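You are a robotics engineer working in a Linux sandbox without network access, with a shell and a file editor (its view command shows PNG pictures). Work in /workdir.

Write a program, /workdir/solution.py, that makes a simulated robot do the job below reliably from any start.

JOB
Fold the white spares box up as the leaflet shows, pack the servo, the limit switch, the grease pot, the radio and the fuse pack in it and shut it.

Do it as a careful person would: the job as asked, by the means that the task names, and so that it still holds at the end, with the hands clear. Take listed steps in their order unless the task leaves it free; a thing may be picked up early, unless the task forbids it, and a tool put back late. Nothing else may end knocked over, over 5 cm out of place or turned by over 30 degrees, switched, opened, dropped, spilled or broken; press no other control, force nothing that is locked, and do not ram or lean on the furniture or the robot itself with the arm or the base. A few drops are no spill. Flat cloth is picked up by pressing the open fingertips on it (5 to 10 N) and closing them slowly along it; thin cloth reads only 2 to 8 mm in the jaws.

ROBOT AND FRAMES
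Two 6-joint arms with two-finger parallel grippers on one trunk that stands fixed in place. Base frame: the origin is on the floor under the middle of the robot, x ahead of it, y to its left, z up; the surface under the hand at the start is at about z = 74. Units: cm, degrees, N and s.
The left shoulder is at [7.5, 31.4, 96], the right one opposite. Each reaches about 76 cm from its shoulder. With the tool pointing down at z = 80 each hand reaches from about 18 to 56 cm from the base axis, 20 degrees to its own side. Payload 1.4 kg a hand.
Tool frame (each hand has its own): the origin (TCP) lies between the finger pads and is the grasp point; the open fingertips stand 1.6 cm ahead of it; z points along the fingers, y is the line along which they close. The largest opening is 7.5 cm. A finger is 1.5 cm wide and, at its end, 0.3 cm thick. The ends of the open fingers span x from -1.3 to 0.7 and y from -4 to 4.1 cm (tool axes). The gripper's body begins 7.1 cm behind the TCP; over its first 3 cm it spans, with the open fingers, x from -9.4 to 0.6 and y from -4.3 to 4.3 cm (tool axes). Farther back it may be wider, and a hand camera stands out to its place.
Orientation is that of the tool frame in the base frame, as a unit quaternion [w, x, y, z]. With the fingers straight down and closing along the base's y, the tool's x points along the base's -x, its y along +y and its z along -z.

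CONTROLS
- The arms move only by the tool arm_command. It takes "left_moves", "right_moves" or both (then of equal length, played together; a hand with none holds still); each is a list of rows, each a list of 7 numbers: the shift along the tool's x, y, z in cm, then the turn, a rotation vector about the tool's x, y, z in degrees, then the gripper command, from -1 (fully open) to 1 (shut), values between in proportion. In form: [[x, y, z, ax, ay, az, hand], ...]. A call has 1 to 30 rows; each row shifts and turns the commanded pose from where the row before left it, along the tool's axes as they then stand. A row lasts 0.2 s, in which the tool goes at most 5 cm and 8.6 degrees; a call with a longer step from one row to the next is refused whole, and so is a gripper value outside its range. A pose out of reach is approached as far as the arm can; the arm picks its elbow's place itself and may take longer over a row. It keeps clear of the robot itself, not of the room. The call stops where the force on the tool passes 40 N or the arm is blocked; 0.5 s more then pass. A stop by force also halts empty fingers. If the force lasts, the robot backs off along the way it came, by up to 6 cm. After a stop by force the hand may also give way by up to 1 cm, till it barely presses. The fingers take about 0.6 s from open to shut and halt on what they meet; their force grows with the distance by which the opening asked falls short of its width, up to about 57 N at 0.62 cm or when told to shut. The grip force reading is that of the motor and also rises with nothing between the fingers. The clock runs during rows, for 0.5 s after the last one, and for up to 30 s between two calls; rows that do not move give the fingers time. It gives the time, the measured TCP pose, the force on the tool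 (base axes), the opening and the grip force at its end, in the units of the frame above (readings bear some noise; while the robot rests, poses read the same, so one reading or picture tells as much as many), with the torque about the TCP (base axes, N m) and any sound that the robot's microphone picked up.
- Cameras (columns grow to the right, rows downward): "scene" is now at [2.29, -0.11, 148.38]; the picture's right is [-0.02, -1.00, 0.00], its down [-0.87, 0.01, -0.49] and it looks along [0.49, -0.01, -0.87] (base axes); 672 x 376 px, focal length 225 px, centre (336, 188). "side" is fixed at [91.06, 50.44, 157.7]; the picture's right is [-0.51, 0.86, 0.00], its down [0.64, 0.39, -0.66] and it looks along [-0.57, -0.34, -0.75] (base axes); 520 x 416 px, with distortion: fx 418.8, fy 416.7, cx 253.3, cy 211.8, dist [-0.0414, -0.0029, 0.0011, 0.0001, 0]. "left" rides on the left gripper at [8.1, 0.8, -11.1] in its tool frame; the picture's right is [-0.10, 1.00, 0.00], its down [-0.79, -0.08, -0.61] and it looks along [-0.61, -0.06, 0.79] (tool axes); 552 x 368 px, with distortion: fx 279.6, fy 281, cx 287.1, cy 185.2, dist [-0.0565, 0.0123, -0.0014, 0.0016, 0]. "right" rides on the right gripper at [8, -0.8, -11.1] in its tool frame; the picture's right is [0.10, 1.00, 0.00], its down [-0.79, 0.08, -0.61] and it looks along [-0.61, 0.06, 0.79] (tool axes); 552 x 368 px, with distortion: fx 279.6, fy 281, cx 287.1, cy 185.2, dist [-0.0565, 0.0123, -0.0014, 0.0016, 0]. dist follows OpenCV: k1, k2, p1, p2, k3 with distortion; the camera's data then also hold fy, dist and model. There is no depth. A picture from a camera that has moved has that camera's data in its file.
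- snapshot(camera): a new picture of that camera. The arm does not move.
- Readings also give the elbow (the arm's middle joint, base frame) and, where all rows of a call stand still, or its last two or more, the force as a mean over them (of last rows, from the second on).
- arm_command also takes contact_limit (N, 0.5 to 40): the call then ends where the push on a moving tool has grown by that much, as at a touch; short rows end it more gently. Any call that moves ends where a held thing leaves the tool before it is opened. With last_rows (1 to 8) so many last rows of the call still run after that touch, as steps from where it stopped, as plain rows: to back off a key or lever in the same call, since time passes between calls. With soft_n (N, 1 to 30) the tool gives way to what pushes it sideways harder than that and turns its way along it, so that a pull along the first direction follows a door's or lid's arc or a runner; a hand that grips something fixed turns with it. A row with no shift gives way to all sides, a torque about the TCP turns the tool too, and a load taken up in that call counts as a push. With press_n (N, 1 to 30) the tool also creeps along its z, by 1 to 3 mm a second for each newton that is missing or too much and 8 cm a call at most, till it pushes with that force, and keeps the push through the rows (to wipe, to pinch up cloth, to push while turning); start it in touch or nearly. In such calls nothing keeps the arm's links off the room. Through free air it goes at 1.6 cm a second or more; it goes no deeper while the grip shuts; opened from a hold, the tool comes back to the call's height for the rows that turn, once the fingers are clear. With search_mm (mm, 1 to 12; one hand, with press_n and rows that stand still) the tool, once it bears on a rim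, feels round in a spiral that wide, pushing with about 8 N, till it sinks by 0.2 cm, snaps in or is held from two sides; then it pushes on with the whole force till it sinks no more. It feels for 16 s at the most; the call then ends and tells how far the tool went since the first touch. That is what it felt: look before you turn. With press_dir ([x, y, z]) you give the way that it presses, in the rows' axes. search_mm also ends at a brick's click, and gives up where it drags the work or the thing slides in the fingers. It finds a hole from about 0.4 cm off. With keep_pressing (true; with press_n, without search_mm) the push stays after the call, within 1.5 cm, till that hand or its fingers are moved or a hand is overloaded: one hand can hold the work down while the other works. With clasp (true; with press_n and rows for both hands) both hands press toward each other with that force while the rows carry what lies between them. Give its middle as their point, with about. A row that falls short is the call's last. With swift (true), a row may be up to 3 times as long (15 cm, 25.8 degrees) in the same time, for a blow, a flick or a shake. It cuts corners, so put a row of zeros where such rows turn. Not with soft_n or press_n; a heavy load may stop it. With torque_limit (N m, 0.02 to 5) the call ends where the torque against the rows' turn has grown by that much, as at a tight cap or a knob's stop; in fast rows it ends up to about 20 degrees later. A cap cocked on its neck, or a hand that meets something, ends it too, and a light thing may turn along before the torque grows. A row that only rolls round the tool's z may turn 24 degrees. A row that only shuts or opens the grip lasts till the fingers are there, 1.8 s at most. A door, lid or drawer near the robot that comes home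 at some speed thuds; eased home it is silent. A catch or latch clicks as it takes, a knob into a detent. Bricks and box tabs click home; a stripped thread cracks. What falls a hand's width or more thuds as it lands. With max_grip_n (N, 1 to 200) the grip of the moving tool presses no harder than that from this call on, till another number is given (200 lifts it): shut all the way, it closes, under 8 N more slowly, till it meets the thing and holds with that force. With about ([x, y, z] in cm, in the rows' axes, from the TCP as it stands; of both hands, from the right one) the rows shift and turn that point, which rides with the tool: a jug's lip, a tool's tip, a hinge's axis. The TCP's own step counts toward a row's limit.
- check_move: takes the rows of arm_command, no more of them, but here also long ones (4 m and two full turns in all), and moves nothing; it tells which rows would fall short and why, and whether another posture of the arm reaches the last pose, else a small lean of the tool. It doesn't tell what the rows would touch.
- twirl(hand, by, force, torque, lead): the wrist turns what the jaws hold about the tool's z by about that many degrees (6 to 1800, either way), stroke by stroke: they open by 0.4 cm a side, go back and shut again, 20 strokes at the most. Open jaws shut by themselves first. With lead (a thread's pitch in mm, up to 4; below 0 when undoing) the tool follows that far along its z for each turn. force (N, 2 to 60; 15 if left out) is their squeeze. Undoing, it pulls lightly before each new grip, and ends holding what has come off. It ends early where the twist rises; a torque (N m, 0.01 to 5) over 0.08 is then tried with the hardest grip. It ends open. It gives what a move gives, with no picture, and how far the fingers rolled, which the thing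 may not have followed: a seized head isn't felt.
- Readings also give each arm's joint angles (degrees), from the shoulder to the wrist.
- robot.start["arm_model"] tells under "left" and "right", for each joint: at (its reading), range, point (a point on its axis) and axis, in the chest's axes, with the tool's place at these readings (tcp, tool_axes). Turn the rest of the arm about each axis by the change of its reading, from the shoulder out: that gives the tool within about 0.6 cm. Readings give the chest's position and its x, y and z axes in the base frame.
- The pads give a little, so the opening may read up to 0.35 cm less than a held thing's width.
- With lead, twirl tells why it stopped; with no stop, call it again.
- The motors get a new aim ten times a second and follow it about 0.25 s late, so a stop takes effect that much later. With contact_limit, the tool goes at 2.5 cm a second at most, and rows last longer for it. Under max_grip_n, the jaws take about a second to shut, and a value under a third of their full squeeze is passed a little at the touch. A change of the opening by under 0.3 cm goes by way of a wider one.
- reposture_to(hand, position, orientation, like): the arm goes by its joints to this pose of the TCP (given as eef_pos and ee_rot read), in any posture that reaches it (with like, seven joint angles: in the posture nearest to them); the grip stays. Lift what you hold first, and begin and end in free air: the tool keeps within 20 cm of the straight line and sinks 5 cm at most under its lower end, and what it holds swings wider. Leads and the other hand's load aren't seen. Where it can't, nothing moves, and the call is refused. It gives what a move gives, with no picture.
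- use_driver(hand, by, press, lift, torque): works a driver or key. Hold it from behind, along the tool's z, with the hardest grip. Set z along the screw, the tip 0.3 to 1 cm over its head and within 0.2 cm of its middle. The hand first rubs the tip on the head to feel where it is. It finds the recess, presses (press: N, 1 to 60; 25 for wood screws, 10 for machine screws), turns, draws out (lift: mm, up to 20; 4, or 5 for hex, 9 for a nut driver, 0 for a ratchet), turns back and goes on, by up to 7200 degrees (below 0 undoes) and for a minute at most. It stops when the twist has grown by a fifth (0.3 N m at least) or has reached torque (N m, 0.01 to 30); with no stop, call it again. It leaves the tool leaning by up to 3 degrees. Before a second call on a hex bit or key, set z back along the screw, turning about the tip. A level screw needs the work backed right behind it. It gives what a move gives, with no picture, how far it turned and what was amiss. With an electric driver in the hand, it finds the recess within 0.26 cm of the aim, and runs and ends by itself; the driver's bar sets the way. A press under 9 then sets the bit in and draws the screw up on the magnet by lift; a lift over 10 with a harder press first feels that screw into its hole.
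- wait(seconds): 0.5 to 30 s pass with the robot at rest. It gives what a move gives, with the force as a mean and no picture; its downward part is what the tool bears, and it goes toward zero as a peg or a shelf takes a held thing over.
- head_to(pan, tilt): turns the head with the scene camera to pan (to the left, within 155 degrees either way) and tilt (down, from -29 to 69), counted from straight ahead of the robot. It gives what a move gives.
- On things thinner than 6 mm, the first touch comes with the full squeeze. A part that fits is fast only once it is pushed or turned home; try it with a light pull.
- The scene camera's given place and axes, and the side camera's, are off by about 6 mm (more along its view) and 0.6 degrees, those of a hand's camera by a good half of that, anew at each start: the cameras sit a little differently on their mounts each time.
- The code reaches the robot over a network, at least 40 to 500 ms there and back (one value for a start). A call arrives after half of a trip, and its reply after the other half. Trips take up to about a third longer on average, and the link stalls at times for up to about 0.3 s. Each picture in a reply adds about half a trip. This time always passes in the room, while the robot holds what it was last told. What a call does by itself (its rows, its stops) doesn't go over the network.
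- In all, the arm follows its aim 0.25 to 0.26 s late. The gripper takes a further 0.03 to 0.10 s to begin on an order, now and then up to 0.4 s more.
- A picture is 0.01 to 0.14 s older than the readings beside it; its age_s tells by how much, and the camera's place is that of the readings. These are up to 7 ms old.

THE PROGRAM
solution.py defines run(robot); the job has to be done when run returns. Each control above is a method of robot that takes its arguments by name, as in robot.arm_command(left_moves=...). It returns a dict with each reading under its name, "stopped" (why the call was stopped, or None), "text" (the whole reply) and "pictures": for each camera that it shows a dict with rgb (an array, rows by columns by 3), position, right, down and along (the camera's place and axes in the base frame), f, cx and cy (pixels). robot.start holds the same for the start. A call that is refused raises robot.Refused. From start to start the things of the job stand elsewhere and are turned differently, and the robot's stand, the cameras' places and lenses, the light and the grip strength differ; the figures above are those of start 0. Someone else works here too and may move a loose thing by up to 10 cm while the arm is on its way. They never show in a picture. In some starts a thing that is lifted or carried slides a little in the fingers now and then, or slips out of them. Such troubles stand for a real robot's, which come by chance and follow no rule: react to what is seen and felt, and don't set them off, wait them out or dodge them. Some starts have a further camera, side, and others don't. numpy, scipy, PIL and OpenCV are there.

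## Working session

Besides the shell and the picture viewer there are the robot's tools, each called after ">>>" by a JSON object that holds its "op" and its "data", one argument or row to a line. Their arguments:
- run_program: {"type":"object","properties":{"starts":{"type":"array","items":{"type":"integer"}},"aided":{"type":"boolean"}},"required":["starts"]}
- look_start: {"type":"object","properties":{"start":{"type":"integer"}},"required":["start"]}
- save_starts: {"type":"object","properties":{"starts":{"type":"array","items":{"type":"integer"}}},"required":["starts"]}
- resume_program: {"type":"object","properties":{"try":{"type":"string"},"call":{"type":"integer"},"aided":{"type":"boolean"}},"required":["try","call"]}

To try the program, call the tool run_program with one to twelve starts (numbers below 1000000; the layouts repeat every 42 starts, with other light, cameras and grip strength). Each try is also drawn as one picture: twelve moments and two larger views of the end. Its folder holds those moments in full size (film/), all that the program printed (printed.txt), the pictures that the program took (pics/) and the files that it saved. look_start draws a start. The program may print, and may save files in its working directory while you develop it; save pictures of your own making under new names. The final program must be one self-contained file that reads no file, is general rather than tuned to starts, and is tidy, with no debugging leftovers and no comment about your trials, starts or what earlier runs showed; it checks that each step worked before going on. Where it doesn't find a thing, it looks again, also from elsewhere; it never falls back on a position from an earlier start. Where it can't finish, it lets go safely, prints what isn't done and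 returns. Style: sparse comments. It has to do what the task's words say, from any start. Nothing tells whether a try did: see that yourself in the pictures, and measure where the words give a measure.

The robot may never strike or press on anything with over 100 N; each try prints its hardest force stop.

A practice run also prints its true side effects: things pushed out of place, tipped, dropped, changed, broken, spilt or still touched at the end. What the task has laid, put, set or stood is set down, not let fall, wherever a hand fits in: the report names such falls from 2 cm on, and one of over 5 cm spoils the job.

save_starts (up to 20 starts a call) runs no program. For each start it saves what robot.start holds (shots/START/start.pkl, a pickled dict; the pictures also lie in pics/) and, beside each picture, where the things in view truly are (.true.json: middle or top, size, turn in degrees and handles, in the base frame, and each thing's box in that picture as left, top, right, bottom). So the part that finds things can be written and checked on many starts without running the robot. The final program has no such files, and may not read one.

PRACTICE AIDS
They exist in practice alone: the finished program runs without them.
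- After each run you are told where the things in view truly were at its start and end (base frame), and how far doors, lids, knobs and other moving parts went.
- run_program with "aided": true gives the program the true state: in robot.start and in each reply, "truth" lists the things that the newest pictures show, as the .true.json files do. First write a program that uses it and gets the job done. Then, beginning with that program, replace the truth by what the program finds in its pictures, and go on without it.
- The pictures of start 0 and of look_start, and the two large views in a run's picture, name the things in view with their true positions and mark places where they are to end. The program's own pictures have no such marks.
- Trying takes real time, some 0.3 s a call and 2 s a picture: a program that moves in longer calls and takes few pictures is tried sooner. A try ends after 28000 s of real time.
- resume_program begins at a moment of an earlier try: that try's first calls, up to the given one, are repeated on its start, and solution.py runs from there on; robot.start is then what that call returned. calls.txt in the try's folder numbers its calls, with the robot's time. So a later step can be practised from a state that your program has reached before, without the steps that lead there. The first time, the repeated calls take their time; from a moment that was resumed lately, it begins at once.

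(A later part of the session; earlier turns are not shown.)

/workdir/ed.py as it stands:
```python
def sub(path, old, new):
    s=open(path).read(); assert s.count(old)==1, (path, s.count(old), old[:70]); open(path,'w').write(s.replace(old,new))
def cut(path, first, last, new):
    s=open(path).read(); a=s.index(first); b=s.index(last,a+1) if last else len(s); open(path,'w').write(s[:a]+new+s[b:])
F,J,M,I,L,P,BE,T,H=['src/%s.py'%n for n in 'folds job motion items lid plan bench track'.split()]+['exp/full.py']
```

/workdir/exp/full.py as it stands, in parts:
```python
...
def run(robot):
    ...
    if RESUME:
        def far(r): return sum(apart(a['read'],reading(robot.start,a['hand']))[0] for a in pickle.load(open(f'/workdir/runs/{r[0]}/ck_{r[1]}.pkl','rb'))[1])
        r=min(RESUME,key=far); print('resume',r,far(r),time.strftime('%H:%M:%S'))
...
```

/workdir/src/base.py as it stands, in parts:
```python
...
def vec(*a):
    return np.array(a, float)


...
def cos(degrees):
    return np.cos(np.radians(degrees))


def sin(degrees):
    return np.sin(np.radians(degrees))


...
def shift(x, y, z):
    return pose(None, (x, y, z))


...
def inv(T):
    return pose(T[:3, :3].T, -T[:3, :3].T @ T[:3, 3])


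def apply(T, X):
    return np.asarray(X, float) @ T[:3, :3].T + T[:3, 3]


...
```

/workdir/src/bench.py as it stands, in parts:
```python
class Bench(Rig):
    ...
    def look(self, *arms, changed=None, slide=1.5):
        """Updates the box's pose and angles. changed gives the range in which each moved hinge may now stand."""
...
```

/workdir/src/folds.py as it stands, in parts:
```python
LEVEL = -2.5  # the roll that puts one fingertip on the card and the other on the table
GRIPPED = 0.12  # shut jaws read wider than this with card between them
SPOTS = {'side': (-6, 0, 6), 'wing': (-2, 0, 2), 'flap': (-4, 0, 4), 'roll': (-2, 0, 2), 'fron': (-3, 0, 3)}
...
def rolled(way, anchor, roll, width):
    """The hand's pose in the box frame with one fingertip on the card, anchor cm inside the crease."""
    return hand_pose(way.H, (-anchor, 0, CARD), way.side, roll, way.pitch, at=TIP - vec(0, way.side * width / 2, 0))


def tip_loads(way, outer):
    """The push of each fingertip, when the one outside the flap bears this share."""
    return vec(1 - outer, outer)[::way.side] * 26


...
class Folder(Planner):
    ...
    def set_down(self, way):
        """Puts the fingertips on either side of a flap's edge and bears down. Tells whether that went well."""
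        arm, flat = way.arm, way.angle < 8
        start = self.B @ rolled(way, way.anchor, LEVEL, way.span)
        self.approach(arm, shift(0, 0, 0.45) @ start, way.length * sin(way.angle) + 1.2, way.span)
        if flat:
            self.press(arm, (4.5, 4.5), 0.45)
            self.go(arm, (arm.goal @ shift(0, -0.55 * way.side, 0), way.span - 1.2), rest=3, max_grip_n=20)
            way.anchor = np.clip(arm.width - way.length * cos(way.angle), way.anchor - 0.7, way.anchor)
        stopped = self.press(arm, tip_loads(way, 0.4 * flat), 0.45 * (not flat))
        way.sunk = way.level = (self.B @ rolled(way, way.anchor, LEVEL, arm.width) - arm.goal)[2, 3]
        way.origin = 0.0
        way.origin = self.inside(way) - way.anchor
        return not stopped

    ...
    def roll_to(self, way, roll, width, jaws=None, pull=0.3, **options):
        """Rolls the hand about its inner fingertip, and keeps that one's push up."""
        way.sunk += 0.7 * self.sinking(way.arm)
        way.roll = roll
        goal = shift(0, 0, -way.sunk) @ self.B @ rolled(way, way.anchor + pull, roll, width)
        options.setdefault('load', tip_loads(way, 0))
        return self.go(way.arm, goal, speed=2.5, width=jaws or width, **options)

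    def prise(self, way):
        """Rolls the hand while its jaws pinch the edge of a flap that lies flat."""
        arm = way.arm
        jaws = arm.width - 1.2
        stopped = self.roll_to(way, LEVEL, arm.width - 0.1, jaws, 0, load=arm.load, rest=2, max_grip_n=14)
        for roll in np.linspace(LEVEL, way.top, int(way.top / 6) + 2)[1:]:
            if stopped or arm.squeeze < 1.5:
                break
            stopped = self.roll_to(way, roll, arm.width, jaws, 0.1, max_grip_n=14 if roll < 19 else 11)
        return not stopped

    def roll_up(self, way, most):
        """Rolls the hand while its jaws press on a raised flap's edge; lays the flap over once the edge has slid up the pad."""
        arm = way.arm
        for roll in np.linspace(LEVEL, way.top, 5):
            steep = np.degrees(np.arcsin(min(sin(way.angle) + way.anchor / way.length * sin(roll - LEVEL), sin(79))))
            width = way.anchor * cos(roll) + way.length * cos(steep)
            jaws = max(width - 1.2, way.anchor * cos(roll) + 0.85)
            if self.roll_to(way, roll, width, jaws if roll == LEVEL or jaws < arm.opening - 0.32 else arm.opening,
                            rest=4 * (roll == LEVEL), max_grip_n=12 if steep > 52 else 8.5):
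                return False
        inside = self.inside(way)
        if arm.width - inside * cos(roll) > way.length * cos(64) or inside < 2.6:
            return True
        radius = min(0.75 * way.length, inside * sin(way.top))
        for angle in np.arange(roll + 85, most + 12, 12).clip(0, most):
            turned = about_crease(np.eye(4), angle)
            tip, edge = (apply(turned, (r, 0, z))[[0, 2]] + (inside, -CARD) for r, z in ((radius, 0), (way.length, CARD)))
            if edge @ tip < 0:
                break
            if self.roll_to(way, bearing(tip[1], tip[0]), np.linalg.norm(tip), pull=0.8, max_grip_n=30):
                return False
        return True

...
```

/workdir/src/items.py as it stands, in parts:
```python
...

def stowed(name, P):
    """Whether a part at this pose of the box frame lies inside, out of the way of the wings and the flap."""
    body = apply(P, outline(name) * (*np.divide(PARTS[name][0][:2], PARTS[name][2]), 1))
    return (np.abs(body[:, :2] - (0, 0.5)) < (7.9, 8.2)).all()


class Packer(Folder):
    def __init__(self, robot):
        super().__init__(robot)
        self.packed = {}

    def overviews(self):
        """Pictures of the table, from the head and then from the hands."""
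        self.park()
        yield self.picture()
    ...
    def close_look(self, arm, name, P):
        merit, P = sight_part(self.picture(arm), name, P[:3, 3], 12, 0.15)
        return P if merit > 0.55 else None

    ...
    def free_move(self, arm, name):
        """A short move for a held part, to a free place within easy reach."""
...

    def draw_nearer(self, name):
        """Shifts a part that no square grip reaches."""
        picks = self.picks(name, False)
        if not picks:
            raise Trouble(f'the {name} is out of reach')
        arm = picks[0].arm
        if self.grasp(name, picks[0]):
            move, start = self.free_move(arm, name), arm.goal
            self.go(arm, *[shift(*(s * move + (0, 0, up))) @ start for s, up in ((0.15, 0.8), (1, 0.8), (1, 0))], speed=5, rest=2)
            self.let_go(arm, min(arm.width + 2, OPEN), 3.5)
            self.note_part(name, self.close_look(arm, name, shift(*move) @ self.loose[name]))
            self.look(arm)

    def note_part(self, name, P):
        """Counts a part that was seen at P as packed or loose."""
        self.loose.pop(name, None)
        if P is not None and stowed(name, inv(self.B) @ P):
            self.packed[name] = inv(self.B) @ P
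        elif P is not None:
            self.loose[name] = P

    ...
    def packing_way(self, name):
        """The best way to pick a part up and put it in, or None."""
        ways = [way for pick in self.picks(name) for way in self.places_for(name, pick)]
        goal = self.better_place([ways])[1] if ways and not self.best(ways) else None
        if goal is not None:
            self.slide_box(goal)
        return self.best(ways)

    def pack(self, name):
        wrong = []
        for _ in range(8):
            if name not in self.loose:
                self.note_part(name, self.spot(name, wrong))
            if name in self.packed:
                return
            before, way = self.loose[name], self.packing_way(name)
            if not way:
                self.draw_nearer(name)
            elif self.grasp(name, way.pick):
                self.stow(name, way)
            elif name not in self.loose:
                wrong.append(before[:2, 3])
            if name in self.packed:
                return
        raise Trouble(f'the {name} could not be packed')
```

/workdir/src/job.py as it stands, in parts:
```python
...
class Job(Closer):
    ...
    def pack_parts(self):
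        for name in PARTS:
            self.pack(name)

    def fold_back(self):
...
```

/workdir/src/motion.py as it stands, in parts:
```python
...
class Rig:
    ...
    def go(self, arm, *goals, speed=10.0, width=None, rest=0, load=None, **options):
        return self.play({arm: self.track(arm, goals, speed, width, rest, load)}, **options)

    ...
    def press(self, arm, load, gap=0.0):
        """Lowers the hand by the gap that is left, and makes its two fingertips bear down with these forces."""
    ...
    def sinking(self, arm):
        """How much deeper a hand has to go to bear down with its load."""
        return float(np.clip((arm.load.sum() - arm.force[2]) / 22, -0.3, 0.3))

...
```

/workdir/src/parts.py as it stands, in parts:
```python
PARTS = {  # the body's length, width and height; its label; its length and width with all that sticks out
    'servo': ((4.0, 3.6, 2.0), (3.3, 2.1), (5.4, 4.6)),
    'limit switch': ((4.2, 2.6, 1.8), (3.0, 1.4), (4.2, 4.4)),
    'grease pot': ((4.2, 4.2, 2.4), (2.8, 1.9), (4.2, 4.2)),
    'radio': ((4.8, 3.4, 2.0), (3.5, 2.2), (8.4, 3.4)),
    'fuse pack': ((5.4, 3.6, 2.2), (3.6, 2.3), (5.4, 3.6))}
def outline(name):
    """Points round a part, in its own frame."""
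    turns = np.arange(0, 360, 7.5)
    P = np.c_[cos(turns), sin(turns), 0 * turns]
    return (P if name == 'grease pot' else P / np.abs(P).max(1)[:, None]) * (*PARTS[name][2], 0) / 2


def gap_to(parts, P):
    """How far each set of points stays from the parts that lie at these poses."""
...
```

```bash
cd /workdir; cat > /tmp/e.py <<'EOF'
import os; os.chdir('/workdir')
import sys; sys.path.insert(0,'.')
from ed import *
cut(I,"def stowed(name, P):","class Packer",'''def leeway(name, P):
    """How far a part at this pose of the box frame lies inside the way of the wings and the flap."""
    body = apply(P, outline(name) * (*np.divide(PARTS[name][0][:2], PARTS[name][2]), 1))
    return ((7.9, 8.2) - np.abs(body[:, :2] - (0, 0.5))).min()


''')
sub(I,"if P is not None and stowed(name, inv(self.B) @ P):","if P is not None and leeway(name, inv(self.B) @ P) > 0:")
sub(I,'''    def draw_nearer(self, name):
        """Shifts a part that no square grip reaches."""
''','''    def in_box(self, name):
        return np.abs((inv(self.B) @ self.loose[name])[:2, 3]).max() < 8

    def inward_move(self, name):
        """A short move for a held part, away from the walls."""
        P = inv(self.B) @ self.loose[name]

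        def fitness(move):
            Q = shift(*move) @ P
            return min(leeway(name, Q), 0.9) + min(gap_to(self.packed, apply(Q, outline(name))), 0.3) - 0.1 * np.linalg.norm(move)

        return self.B[:3, :3] @ max((r * vec(cos(a), sin(a), 0) for r in (1, 1.5, 2) for a in range(0, 360, 15)), key=fitness)

    def shift_part(self, name):
        """Shifts a part that no square grip reaches, or that lies too near a wall of the box."""
''')
sub(I,"move, start = self.free_move(arm, name), arm.goal","move, start = self.inward_move(name) if self.in_box(name) else self.free_move(arm, name), arm.goal")
sub(I,'''            self.note_part(name, self.close_look(arm, name, shift(*move) @ self.loose[name]))
            self.look(arm)
''','''            self.look(arm)
            self.note_part(name, self.close_look(arm, name, shift(*move) @ self.loose[name]))
''')
sub(I,"before, way = self.loose[name], self.packing_way(name)","before, way = self.loose[name], not self.in_box(name) and self.packing_way(name)")
sub(I,"self.draw_nearer(name)","self.shift_part(name)")
sub(J,'''        for name in PARTS:
            self.pack(name)
''','''        for _ in range(2):
            for name in PARTS:
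                if name not in self.packed or leeway(name, self.packed[name]) < -0.1:
                    self.packed.pop(name, None)
                    self.pack(name)
''')
# prise
sub(F,"GRIPPED = 0.12","TOED = -5.0  # the same, with the tip on the table sure to touch\nGRIPPED = 0.12")
sub(F,"""        start = self.B @ rolled(way, way.anchor, LEVEL, way.span)
""","""        roll = TOED if flat else LEVEL
        start = self.B @ rolled(way, way.anchor, roll, way.span)
""")
sub(F,"stopped = self.press(arm, tip_loads(way, 0.4 * flat), 0.45 * (not flat))","stopped = self.press(arm, 0.88 * tip_loads(way, 0.4)) if flat else self.press(arm, tip_loads(way, 0), 0.45)")
sub(F,"way.sunk = way.level = (self.B @ rolled(way, way.anchor, LEVEL, arm.width) - arm.goal)[2, 3]","way.sunk = way.level = (self.B @ rolled(way, way.anchor, roll, arm.width) - arm.goal)[2, 3]")
cut(F,"        jaws = arm.width - 1.2\n        stopped = self.roll_to(way, LEVEL","    def roll_up",'''        jaws = arm.width - 2
        for roll, force, load in ((TOED, 7, arm.load), (0, 14, tip_loads(way, 0))):
            if self.roll_to(way, roll, arm.width - 0.05, jaws, 0.1 * (roll > TOED), load=load, rest=2 * (roll == TOED), max_grip_n=force):
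                return False
            if arm.squeeze < 1.5:
                return False
        way.sunk += 0.7 * self.sinking(arm)
        way.roll = way.top
        arc = [rolled(way, way.anchor + 0.1, roll, arm.width - 0.4 * (roll / 30) ** 2) for roll in np.linspace(0, way.top, 5)[1:]]
        return not self.go(arm, *shift(0, 0, -way.sunk) @ self.B @ np.array(arc), speed=6.5, width=jaws, max_grip_n=18)

''')
EOF
python3 /tmp/e.py; ./b2 exp/full.py; grep -n "^RESUME" exp/full.py; sed -n '/def set_down/,/def roll_up/p' src/folds.py
```

```text
32:RESUME=None; UNTIL=8
    def set_down(self, way):
        """Puts the fingertips on either side of a flap's edge and bears down. Tells whether that went well."""
        arm, flat = way.arm, way.angle < 8
        roll = TOED if flat else LEVEL
        start = self.B @ rolled(way, way.anchor, roll, way.span)
        self.approach(arm, shift(0, 0, 0.45) @ start, way.length * sin(way.angle) + 1.2, way.span)
        if flat:
            self.press(arm, (4.5, 4.5), 0.45)
            self.go(arm, (arm.goal @ shift(0, -0.55 * way.side, 0), way.span - 1.2), rest=3, max_grip_n=20)
            way.anchor = np.clip(arm.width - way.length * cos(way.angle), way.anchor - 0.7, way.anchor)
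        stopped = self.press(arm, 0.88 * tip_loads(way, 0.4)) if flat else self.press(arm, tip_loads(way, 0), 0.45)
        way.sunk = way.level = (self.B @ rolled(way, way.anchor, roll, arm.width) - arm.goal)[2, 3]
        way.origin = 0.0
        way.origin = self.inside(way) - way.anchor
        return not stopped

    def inside(self, way):
        """How far inside the crease the inner fingertip stands."""
        return -apply(inv(self.B @ way.H) @ way.arm.now, TIP - vec(0, way.side * way.arm.width / 2, 0))[0] - way.origin

    def roll_to(self, way, roll, width, jaws=None, pull=0.3, **options):
        """Rolls the hand about its inner fingertip, and keeps that one's push up."""
        way.sunk += 0.7 * self.sinking(way.arm)
        way.roll = roll
        goal = shift(0, 0, -way.sunk) @ self.B @ rolled(way, way.anchor + pull, roll, width)
        options.setdefault('load', tip_loads(way, 0))
        return self.go(way.arm, goal, speed=2.5, width=jaws or width, **options)

    def prise(self, way):
        """Rolls the hand while its jaws pinch the edge of a flap that lies flat."""
        arm = way.arm
        jaws = arm.width - 2
        for roll, force, load in ((TOED, 7, arm.load), (0, 14, tip_loads(way, 0))):
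            if self.roll_to(way, roll, arm.width - 0.05, jaws, 0.1 * (roll > TOED), load=load, rest=2 * (roll == TOED), max_grip_n=force):
                return False
            if arm.squeeze < 1.5:
                return False
        way.sunk += 0.7 * self.sinking(arm)
        way.roll = way.top
        arc = [rolled(way, way.anchor + 0.1, roll, arm.width - 0.4 * (roll / 30) ** 2) for roll in np.linspace(0, way.top, 5)[1:]]
        return not self.go(arm, *shift(0, 0, -way.sunk) @ self.B @ np.array(arc), speed=6.5, width=jaws, max_grip_n=18)

    def roll_up(self, way, most):
```

>>> {"op": "run_program", "data": {
  "starts": [42,43,45,49,61,62,64,66,69,73,77,81],
  "aided": true
}}

```text
start 42: the program ran to its end; ended at 1698 s after 923 calls; force stops 4, the hardest at 40 N; side effects: none; picture: runs/078_start42/film.png
truly, at the start (base frame, cm): white spares box middle [38.1, 9.9, 74.1], turned 18.0 degrees; servo middle [26.2, -19.6, 75.0], turned 72.0 degrees; white spares box inside top [38.1, 10.1, 74.3], turned 18.0 degrees; limit switch middle [40.3, -20.5, 74.9], turned 91.0 degrees; grease pot middle [49.9, -22.8, 75.2], turned -59.0 degrees; radio middle [55.7, 29.5, 75.0], turned -58.0 degrees; fuse pack middle [47.1, 51.4, 75.1], turned 119.0 degrees; white spares box left front ear middle [31.2, -4.7, 74.1], turned to -0.0 degrees (shut 90.0, open 0.0); white spares box inner wall middle [43.5, -6.4, 74.1], turned to 0.0 degrees (shut 90.0, open 0.0); white spares box wall top middle [42.6, -3.8, 74.1], turned to -0.0 degrees (shut 90.0, open 0.0); white spares box front wall middle [41.7, -1.1, 74.1], turned to -0.0 degrees (shut 90.0, open 0.0); white spares box lid flap middle [27.8, 41.7, 74.1], turned to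 0.0 degrees (shut 90.0, open 0.0); white spares box left side middle [27.6, 6.5, 74.1], turned to 0.0 degrees (shut 90.0, open 0.0); white spares box right lid wing middle [40.6, 35.0, 74.1], turned to 0.0 degrees (shut 90.0, open 0.0); white spares box right front ear middle [52.3, 2.2, 74.1], turned to -0.0 degrees (shut 90.0, open 0.0); white spares box lid middle [31.1, 31.5, 74.1], turned to 0.0 degrees (shut 90.0, open 0.0)
truly, at the end (base frame, cm): white spares box middle [39.2, -0.9, 74.1], turned -7.0 degrees; servo middle [34.3, -4.6, 75.3], turned 82.0 degrees; white spares box inside top [39.3, -0.8, 74.3], turned -7.0 degrees; limit switch middle [42.8, -6.4, 75.2], turned 173.0 degrees; grease pot middle [39.4, -0.6, 75.5], turned -65.0 degrees; radio middle [37.2, 5.1, 75.3], turned 174.0 degrees; fuse pack middle [44.2, 2.0, 75.4], turned -97.0 degrees; battery cell middle [33.5, -48.0, 75.7], turned -90.0 degrees; gear motor middle [33.0, -54.5, 75.9], turned -90.0 degrees; battery cell middle [33.5, -42.5, 75.7], turned -90.0 degrees; line sensor middle [34.0, -36.5, 75.8], turned -90.0 degrees; parts board middle [38.5, -46.5, 75.0], turned -90.0 degrees; rover wheel middle [44.0, -55.5, 77.6], turned -172.0 degrees; long spacer middle [45.0, -49.0, 76.3], turned -90.0 degrees; long spacer middle [45.0, -44.8, 76.3], turned -90.0 degrees; long spacer middle [45.0, -40.6, 76.3], turned -90.0 degrees
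truly, parts that move: white spares box left front ear turns from 90 (shut) to 0 (open) degrees: -0 at the start, -0.1 to 142.9 on the way, 89.6 at the end; white spares box inner wall turns from 90 (shut) to 0 (open) degrees: 0 at the start, 0 to 129.6 on the way, 92.7 at the end; white spares box wall top turns from 90 (shut) to 0 (open) degrees: -0 at the start, -2.1 to 89.8 on the way, 86.4 at the end; white spares box front wall turns from 90 (shut) to 0 (open) degrees: -0 at the start, -0.4 to 92.6 on the way, 89.4 at the end; white spares box lid flap turns from 90 (shut) to 0 (open) degrees: 0 at the start, 0 to 123 on the way, 86.6 at the end; white spares box left side turns from 90 (shut) to 0 (open) degrees: 0 at the start, 0 to 131.7 on the way, 89.2 at the end; white spares box right lid wing turns from 90 (shut) to 0 (open) degrees: 0 at the start, 0 to 167.3 on the way, 99.4 at the end; white spares box right front ear turns from 90 (shut) to 0 (open) degrees: -0 at the start, -0.2 to 140.7 on the way, 89.6 at the end

start 43: the program ran to its end; ended at 1567 s after 871 calls; force stops 0; side effects: none; picture: runs/078_start43/film.png
truly, at the start (base frame, cm): white spares box middle [41.6, 3.8, 74.1], turned -12.0 degrees; servo middle [41.1, -24.3, 75.0], turned 126.0 degrees; white spares box inside top [41.6, 4.0, 74.3], turned -12.0 degrees; limit switch middle [26.6, -27.6, 74.9], turned -97.0 degrees; grease pot middle [56.8, -26.8, 75.2], turned 94.0 degrees; radio middle [45.0, 46.7, 75.0], turned 26.0 degrees; fuse pack middle [27.1, 35.1, 75.1], turned -24.0 degrees; white spares box inner wall middle [38.0, -13.0, 74.1], turned to 0.0 degrees (shut 90.0, open 0.0); white spares box wall top middle [38.6, -10.3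, 74.1], turned to -0.0 degrees (shut 90.0, open 0.0); white spares box front wall middle [39.2, -7.6, 74.1], turned to -0.0 degrees (shut 90.0, open 0.0); white spares box left front ear middle [28.3, -5.4, 74.1], turned to -0.0 degrees (shut 90.0, open 0.0); white spares box right front ear middle [50.0, -10.0, 74.1], turned to -0.0 degrees (shut 90.0, open 0.0); white spares box left back ear middle [33.1, 17.4, 74.1], turned to 0.0 degrees (shut 90.0, open 0.0); white spares box left side middle [30.7, 6.1, 74.1], turned to 0.0 degrees (shut 90.0, open 0.0); white spares box left lid wing middle [36.5, 28.4, 74.1], turned to 0.0 degrees (shut 90.0, open 0.0); white spares box back wall middle [44.0, 15.2, 74.1], turned to -0.0 degrees (shut 90.0, open 0.0)
truly, at the end (base frame, cm): white spares box middle [39.4, -3.8, 74.1], turned 1.0 degrees; servo middle [43.6, -7.9, 75.3], turned 91.0 degrees; white spares box inside top [39.4, -3.7, 74.3], turned 1.0 degrees; limit switch middle [35.6, -8.7, 75.2], turned -90.0 degrees; grease pot middle [38.9, -3.9, 75.5], turned -57.0 degrees; radio middle [38.1, 1.7, 75.3], turned 1.0 degrees; fuse pack middle [44.3, 0.6, 75.4], turned -89.0 degrees; battery cell middle [33.5, -47.5, 75.7], turned -90.0 degrees; battery cell middle [33.5, -53.0, 75.7], turned -90.0 degrees; line sensor middle [34.0, -41.5, 75.8], turned -90.0 degrees; gear motor middle [33.0, -59.5, 75.9], turned -90.0 degrees; parts board middle [38.5, -51.5, 75.0], turned -90.0 degrees; long spacer middle [45.0, -45.6, 76.3], turned -90.0 degrees; long spacer middle [45.0, -49.8, 76.3], turned -90.0 degrees; long spacer middle [45.0, -41.4, 76.3], turned -90.0 degrees; long spacer middle [45.0, -54.0, 76.3], turned -90.0 degrees
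truly, parts that move: white spares box inner wall turns from 90 (shut) to 0 (open) degrees: 0 at the start, 0 to 126.7 on the way, 90.8 at the end; white spares box wall top turns from 90 (shut) to 0 (open) degrees: -0 at the start, -2.2 to 90.8 on the way, 88.3 at the end; white spares box front wall turns from 90 (shut) to 0 (open) degrees: -0 at the start, -0.4 to 91.7 on the way, 89.4 at the end; white spares box left front ear turns from 90 (shut) to 0 (open) degrees: -0 at the start, -0 to 141.6 on the way, 89.6 at the end; white spares box right front ear turns from 90 (shut) to 0 (open) degrees: -0 at the start, -1.6 to 139 on the way, 89.6 at the end; white spares box left back ear turns from 90 (shut) to 0 (open) degrees: 0 at the start, 0 to 156.9 on the way, 89.7 at the end; white spares box left side turns from 90 (shut) to 0 (open) degrees: 0 at the start, 0 to 131 on the way, 89.2 at the end; white spares box left lid wing turns from 90 (shut) to 0 (open) degrees: 0 at the start, 0 to 159.6 on the way, 94.4 at the end

start 45: the program ran to its end; ended at 1698 s after 899 calls; force stops 4, the hardest at 40 N; side effects: none; picture: runs/078_start45/film.png
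truly, at the start (base frame, cm): white spares box middle [43.2, -3.5, 74.1], turned -15.0 degrees; servo middle [33.7, -27.6, 75.0], turned -120.0 degrees; white spares box inside top [43.2, -3.4, 74.3], turned -15.0 degrees; limit switch middle [65.0, -33.3, 74.9], turned 40.0 degrees; grease pot middle [57.4, -28.3, 75.2], turned 112.0 degrees; radio middle [43.0, 43.2, 75.0], turned 109.0 degrees; fuse pack middle [52.2, 36.6, 75.1], turned -133.0 degrees; white spares box left back ear middle [35.4, 10.5, 74.1], turned to 0.0 degrees (shut 90.0, open 0.0); line sensor middle [39.0, -46.5, 75.8], turned -90.0 degrees; battery cell middle [38.5, -52.5, 75.7], turned -90.0 degrees; white spares box left lid wing middle [39.3, 21.3, 74.1], turned to 0.0 degrees (shut 90.0, open 0.0); battery cell middle [38.5, -58.0, 75.7], turned -90.0 degrees; white spares box left side middle [32.4, -0.7, 74.1], turned to 0.0 degrees (shut 90.0, open 0.0); white spares box back wall middle [46.2, 7.7, 74.1], turned to -0.0 degrees (shut 90.0, open 0.0); gear motor middle [38.0, -64.5, 75.9], turned -90.0 degrees; parts board middle [43.5, -56.5, 75.0], turned -90.0 degrees
truly, at the end (base frame, cm): white spares box middle [38.1, -4.1, 74.1], turned -9.0 degrees; servo middle [33.1, -7.6, 75.3], turned -100.0 degrees; white spares box inside top [38.1, -3.9, 74.3], turned -9.0 degrees; limit switch middle [41.4, -8.7, 75.2], turned 81.0 degrees; grease pot middle [38.9, -3.7, 75.5], turned -166.0 degrees; radio middle [37.6, 1.8, 75.3], turned -8.0 degrees; fuse pack middle [43.6, -0.4, 75.4], turned 81.0 degrees; line sensor middle [39.0, -46.5, 75.8], turned -90.0 degrees; battery cell middle [38.5, -52.5, 75.7], turned -90.0 degrees; battery cell middle [38.5, -58.0,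 75.7], turned -90.0 degrees; gear motor middle [38.0, -64.5, 75.9], turned -90.0 degrees; parts board middle [43.5, -56.5, 75.0], turned -90.0 degrees; long spacer middle [50.0, -46.4, 76.3], turned -90.0 degrees; long spacer middle [50.0, -50.6, 76.3], turned -90.0 degrees; long spacer middle [50.0, -54.8, 76.3], turned -90.0 degrees; long spacer middle [50.0, -59.0, 76.3], turned -90.0 degrees
truly, parts that move: white spares box left back ear turns from 90 (shut) to 0 (open) degrees: 0 at the start, 0 to 157.1 on the way, 89.5 at the end; white spares box left lid wing turns from 90 (shut) to 0 (open) degrees: 0 at the start, 0 to 151.8 on the way, 87.1 at the end; white spares box left side turns from 90 (shut) to 0 (open) degrees: 0 at the start, 0 to 128.8 on the way, 89.1 at the end; white spares box back wall turns from 90 (shut) to 0 (open) degrees: -0 at the start, -4.2 to 90.5 on the way, 87.6 at the end; white spares box lid turns from 90 (shut) to 0 (open) degrees: 0 at the start, -1.6 to 93.2 on the way, 93.2 at the end; white spares box right lid wing turns from 90 (shut) to 0 (open) degrees: 0 at the start, 0 to 153.1 on the way, 90.2 at the end; white spares box lid flap turns from 90 (shut) to 0 (open) degrees: 0 at the start, 0 to 105.1 on the way, 86.5 at the end; white spares box right back ear turns from 90 (shut) to 0 (open) degrees: 0 at the start, -0.1 to 145.8 on the way, 89.4 at the end

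start 49: the program ran to its end; ended at 1631 s after 886 calls; force stops 3, the hardest at 42 N; side effects: none; picture: runs/078_start49/film.png
truly, at the start (base frame, cm): white spares box middle [46.0, 3.2, 74.1], turned 23.0 degrees; servo middle [42.2, -24.1, 75.0], turned 16.0 degrees; white spares box inside top [45.9, 3.4, 74.3], turned 23.0 degrees; limit switch middle [49.8, -24.2, 74.9], turned -43.0 degrees; grease pot middle [63.5, -23.4, 75.2], turned -46.0 degrees; radio middle [39.2, 47.9, 75.0], turned 8.0 degrees; fuse pack middle [61.1, 45.5, 75.1], turned -173.0 degrees; white spares box lid middle [37.2, 24.2, 74.1], turned to 0.0 degrees (shut 90.0, open 0.0); white spares box right lid wing middle [46.4, 28.4, 74.1], turned to 0.0 degrees (shut 90.0, open 0.0); white spares box left lid wing middle [27.8, 20.6, 74.1], turned to 0.0 degrees (shut 90.0, open 0.0); white spares box back wall middle [41.5, 14.0, 74.1], turned to -0.0 degrees (shut 90.0, open 0.0); white spares box lid flap middle [33.1, 34.0, 74.1], turned to 0.0 degrees (shut 90.0, open 0.0); white spares box right back ear middle [51.8, 18.2, 74.1], turned to 0.0 degrees (shut 90.0, open 0.0); white spares box left back ear middle [31.3, 9.6, 74.1], turned to 0.0 degrees (shut 90.0, open 0.0); white spares box left side middle [35.7, -1.1, 74.1], turned to 0.0 degrees (shut 90.0, open 0.0); white spares box left front ear middle [40.3, -11.9, 74.1], turned to -0.0 degrees (shut 90.0, open 0.0)
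truly, at the end (base frame, cm): white spares box middle [37.4, -6.9, 74.1], turned -8.0 degrees; servo middle [32.4, -10.5, 75.3], turned 81.0 degrees; white spares box inside top [37.5, -6.8, 74.3], turned -8.0 degrees; limit switch middle [41.0, -11.8, 75.2], turned -8.0 degrees; grease pot middle [38.3, -6.6, 75.5], turned -40.0 degrees; radio middle [36.2, -2.5, 75.3], turned 9.0 degrees; fuse pack middle [42.4, -4.4, 75.4], turned 88.0 degrees; battery cell middle [38.5, -48.0, 75.7], turned -90.0 degrees; gear motor middle [38.0, -54.5, 75.9], turned -90.0 degrees; battery cell middle [38.5, -42.5, 75.7], turned -90.0 degrees; line sensor middle [39.0, -36.5, 75.8], turned -90.0 degrees; parts board middle [43.5, -46.5, 75.0], turned -90.0 degrees; rover wheel middle [49.0, -55.5, 77.6], turned -172.0 degrees; long spacer middle [50.0, -49.0, 76.3], turned -90.0 degrees; long spacer middle [50.0, -44.8, 76.3], turned -90.0 degrees; long spacer middle [50.0, -40.6, 76.3], turned -90.0 degrees
truly, parts that move: white spares box lid turns from 90 (shut) to 0 (open) degrees: 0 at the start, -1.5 to 84.8 on the way, 51.3 at the end; white spares box right lid wing turns from 90 (shut) to 0 (open) degrees: 0 at the start, 0 to 167.3 on the way, 99 at the end; white spares box left lid wing turns from 90 (shut) to 0 (open) degrees: 0 at the start, 0 to 155.8 on the way, 83.5 at the end; white spares box back wall turns from 90 (shut) to 0 (open) degrees: -0 at the start, -4.2 to 90.6 on the way, 52.2 at the end; white spares box lid flap turns from 90 (shut) to 0 (open) degrees: 0 at the start, 0 to 126.2 on the way, 59.8 at the end; white spares box right back ear turns from 90 (shut) to 0 (open) degrees: 0 at the start, -0.3 to 139.8 on the way, 118.2 at the end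; white spares box left back ear turns from 90 (shut) to 0 (open) degrees: 0 at the start, 0 to 157.1 on the way, 105.9 at the end; white spares box left side turns from 90 (shut) to 0 (open) degrees: 0 at the start, 0 to 129.3 on the way, 88.5 at the end

start 61: the program ran to its end; ended at 1535 s after 849 calls; force stops 2, the hardest at 44 N; side effects: spares kit grease on the floor; picture: runs/078_start61/film.png
truly, at the start (base frame, cm): white spares box middle [47.0, 9.5, 74.1], turned -1.0 degrees; servo middle [36.1, -19.3, 75.0], turned 0.0 degrees; white spares box inside top [47.0, 9.7, 74.3], turned -1.0 degrees; limit switch middle [58.5, -13.5, 74.9], turned 25.0 degrees; grease pot middle [35.8, -11.4, 75.2], turned 160.0 degrees; radio middle [32.3, 56.2, 75.0], turned 52.0 degrees; fuse pack middle [32.1, 42.3, 75.1], turned 21.0 degrees; battery cell middle [38.5, -43.0, 75.7], turned -90.0 degrees; battery cell middle [38.5, -37.5, 75.7], turned -90.0 degrees; gear motor middle [38.0, -49.5, 75.9], turned -90.0 degrees; line sensor middle [39.0, -31.5, 75.8], turned -90.0 degrees; parts board middle [43.5, -41.5, 75.0], turned -90.0 degrees; white spares box left back ear middle [36.1, 21.3, 74.1], turned to 0.0 degrees (shut 90.0, open 0.0); rover wheel middle [49.0, -50.5, 77.6], turned -172.0 degrees; long spacer middle [50.0, -39.8, 76.3], turned -90.0 degrees; long spacer middle [50.0, -44.0, 76.3], turned -90.0 degrees
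truly, at the end (base frame, cm): white spares box middle [36.7, -1.9, 74.1], turned -9.0 degrees; servo middle [31.5, -5.5, 75.3], turned 78.0 degrees; white spares box inside top [36.8, -1.7, 74.3], turned -9.0 degrees; limit switch middle [40.0, -6.8, 75.2], turned 79.0 degrees; grease pot middle [31.0, -14.9, 1.2], turned -12.0 degrees; radio middle [32.3, 56.2, 75.0], turned 52.0 degrees; fuse pack middle [31.6, 43.6, 75.1], turned 18.0 degrees; gear motor middle [38.0, -49.5, 75.9], turned -90.0 degrees; battery cell middle [38.5, -43.0, 75.7], turned -90.0 degrees; battery cell middle [38.5, -37.5, 75.7], turned -90.0 degrees; parts board middle [43.5, -41.5, 75.0], turned -90.0 degrees; line sensor middle [39.0, -31.5, 75.8], turned -90.0 degrees; white spares box lid flap middle [41.5, 29.8, 76.0], turned to 70.2 degrees (shut 90.0, open 0.0); rover wheel middle [49.0, -50.5, 77.6], turned -172.0 degrees; white spares box left lid wing middle [32.3, 22.1, 76.1], turned to 96.2 degrees (shut 90.0, open 0.0); long spacer middle [50.0, -39.8, 76.3], turned -90.0 degrees
truly, parts that move: white spares box left back ear turns from 90 (shut) to 0 (open) degrees: 0 at the start, 0 to 157.1 on the way, 89.8 at the end; white spares box left lid wing turns from 90 (shut) to 0 (open) degrees: 0 at the start, 0 to 162.3 on the way, 96.2 at the end; white spares box lid flap turns from 90 (shut) to 0 (open) degrees: 0 at the start, 0 to 122.1 on the way, 70.2 at the end; white spares box back wall turns from 90 (shut) to 0 (open) degrees: -0 at the start, -1.4 to 5.5 on the way, 0 at the end; white spares box left side turns from 90 (shut) to 0 (open) degrees: 0 at the start, 0 to 130.1 on the way, 89.1 at the end; white spares box right side turns from 90 (shut) to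 0 (open) degrees: 0 at the start, 0 to 131.8 on the way, 89.1 at the end; white spares box right back ear turns from 90 (shut) to 0 (open) degrees: 0 at the start, -0.1 to 155.2 on the way, 88.7 at the end; white spares box front wall turns from 90 (shut) to 0 (open) degrees: -0 at the start, -2.8 to 92.7 on the way, 89.4 at the end

start 62: the program ran to its end; ended at 2043 s after 1066 calls; force stops 2, the hardest at 45 N; side effects: none; picture: runs/078_start62/film.png
truly, at the start (base frame, cm): white spares box middle [41.8, -7.2, 74.1], turned 32.0 degrees; servo middle [33.6, -29.7, 75.0], turned -17.0 degrees; white spares box inside top [41.7, -7.0, 74.3], turned 32.0 degrees; limit switch middle [41.3, -33.2, 74.9], turned 16.0 degrees; grease pot middle [58.7, -32.5, 75.2], turned -110.0 degrees; radio middle [44.9, 24.6, 75.0], turned 119.0 degrees; fuse pack middle [35.8, 35.5, 75.1], turned -77.0 degrees; white spares box left lid wing middle [20.9, 6.8, 74.1], turned to 0.0 degrees (shut 90.0, open 0.0); white spares box lid middle [29.6, 12.0, 74.1], turned to 0.0 degrees (shut 90.0, open 0.0); white spares box left back ear middle [26.2, -3.4, 74.1], turned to 0.0 degrees (shut 90.0, open 0.0); white spares box back wall middle [35.5, 2.6, 74.1], turned to -0.0 degrees (shut 90.0, open 0.0); white spares box left front ear middle [38.7, -23.1, 74.1], turned to -0.0 degrees (shut 90.0, open 0.0); white spares box left side middle [32.4, -13.2, 74.1], turned to 0.0 degrees (shut 90.0, open 0.0); white spares box lid flap middle [23.9, 21.0, 74.1], turned to 0.0 degrees (shut 90.0, open 0.0); white spares box right lid wing middle [37.9, 17.7, 74.1], turned to 0.0 degrees (shut 90.0, open 0.0); white spares box right back ear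 middle [44.9, 8.5, 74.1], turned to 0.0 degrees (shut 90.0, open 0.0)
truly, at the end (base frame, cm): white spares box middle [34.8, -14.0, 74.1], turned -4.0 degrees; servo middle [30.2, -18.3, 75.3], turned -5.0 degrees; white spares box inside top [34.8, -13.8, 74.3], turned -4.0 degrees; limit switch middle [38.7, -19.8, 75.2], turned 173.0 degrees; grease pot middle [34.6, -14.4, 75.5], turned -128.0 degrees; radio middle [29.2, -13.4, 75.3], turned -87.0 degrees; fuse pack middle [39.3, -12.3, 75.4], turned -21.0 degrees; line sensor middle [39.0, -51.5, 75.8], turned -90.0 degrees; battery cell middle [38.5, -57.5, 75.7], turned -90.0 degrees; battery cell middle [38.5, -63.0, 75.7], turned -90.0 degrees; white spares box wall top middle [34.1, -22.8, 79.1], turned to 86.7 degrees (shut 90.0, open 0.0); white spares box left front ear middle [28.4, -22.4, 76.7], turned to 89.6 degrees (shut 90.0, open 0.0); parts board middle [43.5, -61.5, 75.0], turned -90.0 degrees; white spares box front wall middle [34.1, -23.1, 76.6], turned to 89.4 degrees (shut 90.0, open 0.0); long spacer middle [50.0, -51.4, 76.3], turned -90.0 degrees; white spares box inner wall middle [34.2, -22.4, 76.7], turned to 92.5 degrees (shut 90.0, open 0.0)
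truly, parts that move: white spares box left lid wing turns from 90 (shut) to 0 (open) degrees: 0 at the start, 0 to 151.6 on the way, 98.3 at the end; white spares box lid turns from 90 (shut) to 0 (open) degrees: 0 at the start, -0.3 to 126.9 on the way, 105.9 at the end; white spares box left back ear turns from 90 (shut) to 0 (open) degrees: 0 at the start, -1.3 to 172 on the way, 160 at the end; white spares box back wall turns from 90 (shut) to 0 (open) degrees: -0 at the start, -0.9 to 31.7 on the way, 19.8 at the end; white spares box left front ear turns from 90 (shut) to 0 (open) degrees: -0 at the start, -1.3 to 142.4 on the way, 89.6 at the end; white spares box left side turns from 90 (shut) to 0 (open) degrees: 0 at the start, 0 to 130.9 on the way, 89 at the end; white spares box lid flap turns from 90 (shut) to 0 (open) degrees: 0 at the start, 0 to 120.5 on the way, 69.7 at the end; white spares box right lid wing turns from 90 (shut) to 0 (open) degrees: 0 at the start, 0 to 164.4 on the way, 103.3 at the end

start 64: the program ran to its end; ended at 1710 s after 938 calls; force stops 4, the hardest at 40 N; side effects: none; picture: runs/078_start64/film.png
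truly, at the start (base frame, cm): white spares box middle [37.8, 5.2, 74.1], turned -4.0 degrees; servo middle [25.3, -24.7, 75.0], turned 125.0 degrees; white spares box inside top [37.8, 5.4, 74.3], turned -4.0 degrees; limit switch middle [44.4, -19.1, 74.9], turned 58.0 degrees; grease pot middle [63.1, -19.2, 75.2], turned -148.0 degrees; radio middle [26.9, 42.5, 75.0], turned 96.0 degrees; fuse pack middle [42.0, 46.5, 75.1], turned 125.0 degrees; battery cell middle [33.5, -42.5, 75.7], turned -90.0 degrees; battery cell middle [33.5, -48.0, 75.7], turned -90.0 degrees; line sensor middle [34.0, -36.5, 75.8], turned -90.0 degrees; white spares box back wall middle [38.6, 16.8, 74.1], turned to -0.0 degrees (shut 90.0, open 0.0); white spares box left back ear middle [27.6, 17.5, 74.1], turned to 0.0 degrees (shut 90.0, open 0.0); gear motor middle [33.0, -54.5, 75.9], turned -90.0 degrees; white spares box lid middle [39.4, 27.9, 74.1], turned to 0.0 degrees (shut 90.0, open 0.0); white spares box left lid wing middle [29.3, 28.9, 74.1], turned to 0.0 degrees (shut 90.0, open 0.0); parts board middle [38.5, -46.5, 75.0], turned -90.0 degrees
truly, at the end (base frame, cm): white spares box middle [37.9, -1.5, 74.1], turned -11.0 degrees; servo middle [33.0, -4.6, 75.3], turned -102.0 degrees; white spares box inside top [37.9, -1.3, 74.3], turned -11.0 degrees; limit switch middle [41.2, -7.2, 75.2], turned 169.0 degrees; grease pot middle [39.3, -1.7, 75.5], turned -159.0 degrees; radio middle [37.4, 4.4, 75.3], turned -12.0 degrees; fuse pack middle [43.1, 2.2, 75.4], turned -102.0 degrees; battery cell middle [33.5, -48.0, 75.7], turned -90.0 degrees; gear motor middle [33.0, -54.5, 75.9], turned -90.0 degrees; battery cell middle [33.5, -42.5, 75.7],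 turned -90.0 degrees; line sensor middle [34.0, -36.5, 75.8], turned -90.0 degrees; parts board middle [38.5, -46.5, 75.0], turned -90.0 degrees; rover wheel middle [44.0, -55.5, 77.6], turned -172.0 degrees; long spacer middle [45.0, -49.0, 76.3], turned -90.0 degrees; long spacer middle [45.0, -44.8, 76.3], turned -90.0 degrees; long spacer middle [45.0, -40.6, 76.3], turned -90.0 degrees
truly, parts that move: white spares box back wall turns from 90 (shut) to 0 (open) degrees: -0 at the start, -5.6 to 90.5 on the way, 88.3 at the end; white spares box left back ear turns from 90 (shut) to 0 (open) degrees: 0 at the start, 0 to 158.2 on the way, 89.8 at the end; white spares box lid turns from 90 (shut) to 0 (open) degrees: 0 at the start, -1.8 to 92.2 on the way, 92.2 at the end; white spares box left lid wing turns from 90 (shut) to 0 (open) degrees: 0 at the start, 0 to 162.1 on the way, 96.4 at the end; white spares box lid flap turns from 90 (shut) to 0 (open) degrees: 0 at the start, 0 to 121.3 on the way, 87.7 at the end; white spares box left side turns from 90 (shut) to 0 (open) degrees: 0 at the start, 0 to 128.3 on the way, 88.9 at the end; white spares box right side turns from 90 (shut) to 0 (open) degrees: 0 at the start, 0 to 134.7 on the way, 88.9 at the end; white spares box right back ear turns from 90 (shut) to 0 (open) degrees: 0 at the start, -0.9 to 155.3 on the way, 89.8 at the end

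start 66: the program ran to its end; ended at 1738 s after 762 calls; force stops 0; side effects: spares kit servo on the floor; picture: runs/078_start66/film.png
truly, at the start (base frame, cm): white spares box middle [46.1, 6.3, 74.1], turned -25.0 degrees; servo middle [32.6, -18.0, 75.0], turned -75.0 degrees; white spares box inside top [46.2, 6.5, 74.3], turned -25.0 degrees; limit switch middle [58.7, -23.8, 74.9], turned 101.0 degrees; grease pot middle [43.0, -22.0, 75.2], turned 132.0 degrees; radio middle [34.8, 42.5, 75.0], turned -151.0 degrees; fuse pack middle [51.3, 54.5, 75.1], turned -63.0 degrees; battery cell middle [38.5, -42.5, 75.7], turned -90.0 degrees; white spares box left back ear middle [41.0, 21.6, 74.1], turned to 0.0 degrees (shut 90.0, open 0.0); white spares box left side middle [36.1, 11.1, 74.1], turned to 0.0 degrees (shut 90.0, open 0.0); battery cell middle [38.5, -48.0, 75.7], turned -90.0 degrees; line sensor middle [39.0, -36.5, 75.8], turned -90.0 degrees; gear motor middle [38.0, -54.5, 75.9], turned -90.0 degrees; parts board middle [43.5, -46.5, 75.0], turned -90.0 degrees; white spares box back wall middle [51.1, 16.9, 74.1], turned to -0.0 degrees (shut 90.0, open 0.0); white spares box left lid wing middle [46.9, 31.5, 74.1], turned to 0.0 degrees (shut 90.0, open 0.0)
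truly, at the end (base frame, cm): white spares box middle [39.3, -4.5, 74.2], turned 0.0 degrees; servo middle [19.7, -17.4, 2.1], turned -128.0 degrees; white spares box inside top [39.3, -4.3, 74.3], turned 0.0 degrees; limit switch middle [58.7, -23.8, 74.9], turned 101.0 degrees; grease pot middle [41.5, -26.4, 75.2], turned 153.0 degrees; radio middle [34.8, 42.5, 75.0], turned -151.0 degrees; fuse pack middle [51.3, 54.5, 75.1], turned -63.0 degrees; battery cell middle [38.5, -48.0, 75.7], turned -90.0 degrees; battery cell middle [38.5, -42.5, 75.7], turned -90.0 degrees; gear motor middle [38.0, -54.5, 75.9], turned -90.0 degrees; line sensor middle [39.0, -36.5, 75.8], turned -90.0 degrees; parts board middle [43.5, -46.5, 75.0], turned -90.0 degrees; rover wheel middle [49.0, -55.5, 77.6], turned -172.0 degrees; long spacer middle [50.0, -49.0, 76.3], turned -90.0 degrees; long spacer middle [50.0, -44.8, 76.3], turned -90.0 degrees; long spacer middle [50.0, -40.6, 76.3], turned -90.0 degrees
truly, parts that move: white spares box left back ear turns from 90 (shut) to 0 (open) degrees: 0 at the start, 0 to 157.4 on the way, 86.6 at the end; white spares box left side turns from 90 (shut) to 0 (open) degrees: 0 at the start, 0 to 131.4 on the way, 89 at the end; white spares box back wall turns from 90 (shut) to 0 (open) degrees: -0 at the start, -6.8 to 5.9 on the way, -0 at the end; white spares box left lid wing turns from 90 (shut) to 0 (open) degrees: 0 at the start, 0 to 158.9 on the way, 94.7 at the end; white spares box lid turns from 90 (shut) to 0 (open) degrees: 0 at the start, -0.1 to 5.3 on the way, 0 at the end; white spares box right back ear turns from 90 (shut) to 0 (open) degrees: 0 at the start, 0 to 144.4 on the way, 82.9 at the end; white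 spares box right side turns from 90 (shut) to 0 (open) degrees: 0 at the start, 0 to 131.3 on the way, 89.3 at the end; white spares box right lid wing turns from 90 (shut) to 0 (open) degrees: 0 at the start, 0 to 164.4 on the way, 98.1 at the end

start 69: the program ran to its end; ended at 1724 s after 910 calls; force stops 0; side effects: none; picture: runs/078_start69/film.png
truly, at the start (base frame, cm): white spares box middle [46.0, 4.6, 74.1], turned -11.0 degrees; servo middle [39.8, -22.5, 75.0], turned 46.0 degrees; white spares box inside top [46.0, 4.8, 74.3], turned -11.0 degrees; limit switch middle [68.5, -18.6, 74.9], turned -12.0 degrees; grease pot middle [52.2, -20.7, 75.2], turned 38.0 degrees; radio middle [61.8, 49.9, 75.0], turned -7.0 degrees; fuse pack middle [39.3, 49.4, 75.1], turned 57.0 degrees; white spares box left back ear middle [37.4, 18.1, 74.1], turned to 0.0 degrees (shut 90.0, open 0.0); battery cell middle [43.5, -42.5, 75.7], turned -90.0 degrees; white spares box left lid wing middle [40.6, 29.2, 74.1], turned to 0.0 degrees (shut 90.0, open 0.0); battery cell middle [43.5, -48.0, 75.7], turned -90.0 degrees; line sensor middle [44.0, -36.5, 75.8], turned -90.0 degrees; gear motor middle [43.0, -54.5, 75.9], turned -90.0 degrees; white spares box left side middle [35.1, 6.8, 74.1], turned to 0.0 degrees (shut 90.0, open 0.0); white spares box back wall middle [48.3, 16.0, 74.1], turned to -0.0 degrees (shut 90.0, open 0.0); white spares box lid middle [50.4, 26.9, 74.1], turned to 0.0 degrees (shut 90.0, open 0.0)
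truly, at the end (base frame, cm): white spares box middle [40.0, -1.7, 74.1], turned -9.0 degrees; servo middle [34.7, -4.6, 75.3], turned 76.0 degrees; white spares box inside top [40.0, -1.5, 74.3], turned -9.0 degrees; limit switch middle [43.7, -5.3, 75.2], turned 80.0 degrees; grease pot middle [39.8, -0.8, 75.5], turned 46.0 degrees; radio middle [40.2, 3.8, 75.3], turned -9.0 degrees; fuse pack middle [45.3, 0.8, 75.4], turned -99.0 degrees; battery cell middle [43.5, -48.0, 75.7], turned -90.0 degrees; gear motor middle [43.0, -54.5, 75.9], turned -90.0 degrees; battery cell middle [43.5, -42.5, 75.7], turned -90.0 degrees; line sensor middle [44.0, -36.5, 75.8], turned -90.0 degrees; parts board middle [48.5, -46.5, 75.0], turned -90.0 degrees; rover wheel middle [54.0, -55.5, 77.6], turned -172.0 degrees; long spacer middle [55.0, -49.0, 76.3], turned -90.0 degrees; long spacer middle [55.0, -44.8, 76.3], turned -90.0 degrees; long spacer middle [55.0, -40.6, 76.3], turned -90.0 degrees
truly, parts that move: white spares box left back ear turns from 90 (shut) to 0 (open) degrees: 0 at the start, 0 to 157.2 on the way, 89.5 at the end; white spares box left lid wing turns from 90 (shut) to 0 (open) degrees: 0 at the start, 0 to 162.9 on the way, 96.6 at the end; white spares box left side turns from 90 (shut) to 0 (open) degrees: 0 at the start, 0 to 128.1 on the way, 89.1 at the end; white spares box back wall turns from 90 (shut) to 0 (open) degrees: -0 at the start, -1.1 to 90.5 on the way, 87.5 at the end; white spares box lid turns from 90 (shut) to 0 (open) degrees: 0 at the start, -1.7 to 93 on the way, 93 at the end; white spares box lid flap turns from 90 (shut) to 0 (open) degrees: 0 at the start, 0 to 104.6 on the way, 86.7 at the end; white spares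 box right lid wing turns from 90 (shut) to 0 (open) degrees: 0 at the start, 0 to 164.9 on the way, 97.9 at the end; white spares box right back ear turns from 90 (shut) to 0 (open) degrees: 0 at the start, -0.1 to 154.2 on the way, 89.5 at the end

start 73: the program ran to its end; ended at 1737 s after 875 calls; force stops 0; side effects: none; picture: runs/078_start73/film.png
truly, at the start (base frame, cm): white spares box middle [46.7, 15.3, 74.1], turned 36.0 degrees; servo middle [48.2, -12.5, 75.0], turned -33.0 degrees; white spares box inside top [46.6, 15.5, 74.3], turned 36.0 degrees; limit switch middle [68.6, -13.4, 74.9], turned -123.0 degrees; grease pot middle [37.8, -15.9, 75.2], turned 88.0 degrees; radio middle [41.1, 61.8, 75.0], turned 59.0 degrees; fuse pack middle [53.6, 49.7, 75.1], turned -144.0 degrees; battery cell middle [43.5, -37.5, 75.7], turned -90.0 degrees; battery cell middle [43.5, -43.0, 75.7], turned -90.0 degrees; gear motor middle [43.0, -49.5, 75.9], turned -90.0 degrees; line sensor middle [44.0, -31.5, 75.8], turned -90.0 degrees; parts board middle [48.5, -41.5, 75.0], turned -90.0 degrees; white spares box left lid wing middle [25.1, 28.1, 74.1], turned to 0.0 degrees (shut 90.0, open 0.0); white spares box left back ear middle [31.0, 18.3, 74.1], turned to 0.0 degrees (shut 90.0, open 0.0); white spares box lid middle [33.5, 33.8, 74.1], turned to -0.0 degrees (shut 90.0, open 0.0); white spares box back wall middle [40.0, 24.8, 74.1], turned to -0.0 degrees (shut 90.0, open 0.0)
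truly, at the end (base frame, cm): white spares box middle [44.6, 3.5, 74.1], turned 3.0 degrees; servo middle [40.6, -0.5, 75.3], turned -86.0 degrees; white spares box inside top [44.6, 3.6, 74.3], turned 3.0 degrees; limit switch middle [49.2, -0.5, 75.2], turned 3.0 degrees; grease pot middle [44.4, 5.1, 75.5], turned 28.0 degrees; radio middle [49.6, 6.3, 75.3], turned -85.0 degrees; fuse pack middle [39.6, 8.0, 75.4], turned 94.0 degrees; gear motor middle [43.0, -49.5, 75.9], turned -90.0 degrees; battery cell middle [43.5, -43.0, 75.7], turned -90.0 degrees; battery cell middle [43.5, -37.5, 75.7], turned -90.0 degrees; line sensor middle [44.0, -31.5, 75.8], turned -90.0 degrees; parts board middle [48.5, -41.5, 75.0], turned -90.0 degrees; rover wheel middle [54.0, -50.5, 77.6], turned -172.0 degrees; long spacer middle [55.0, -44.0, 76.3], turned -90.0 degrees; long spacer middle [55.0, -39.8, 76.3], turned -90.0 degrees; long spacer middle [55.0, -35.6, 76.3], turned -90.0 degrees
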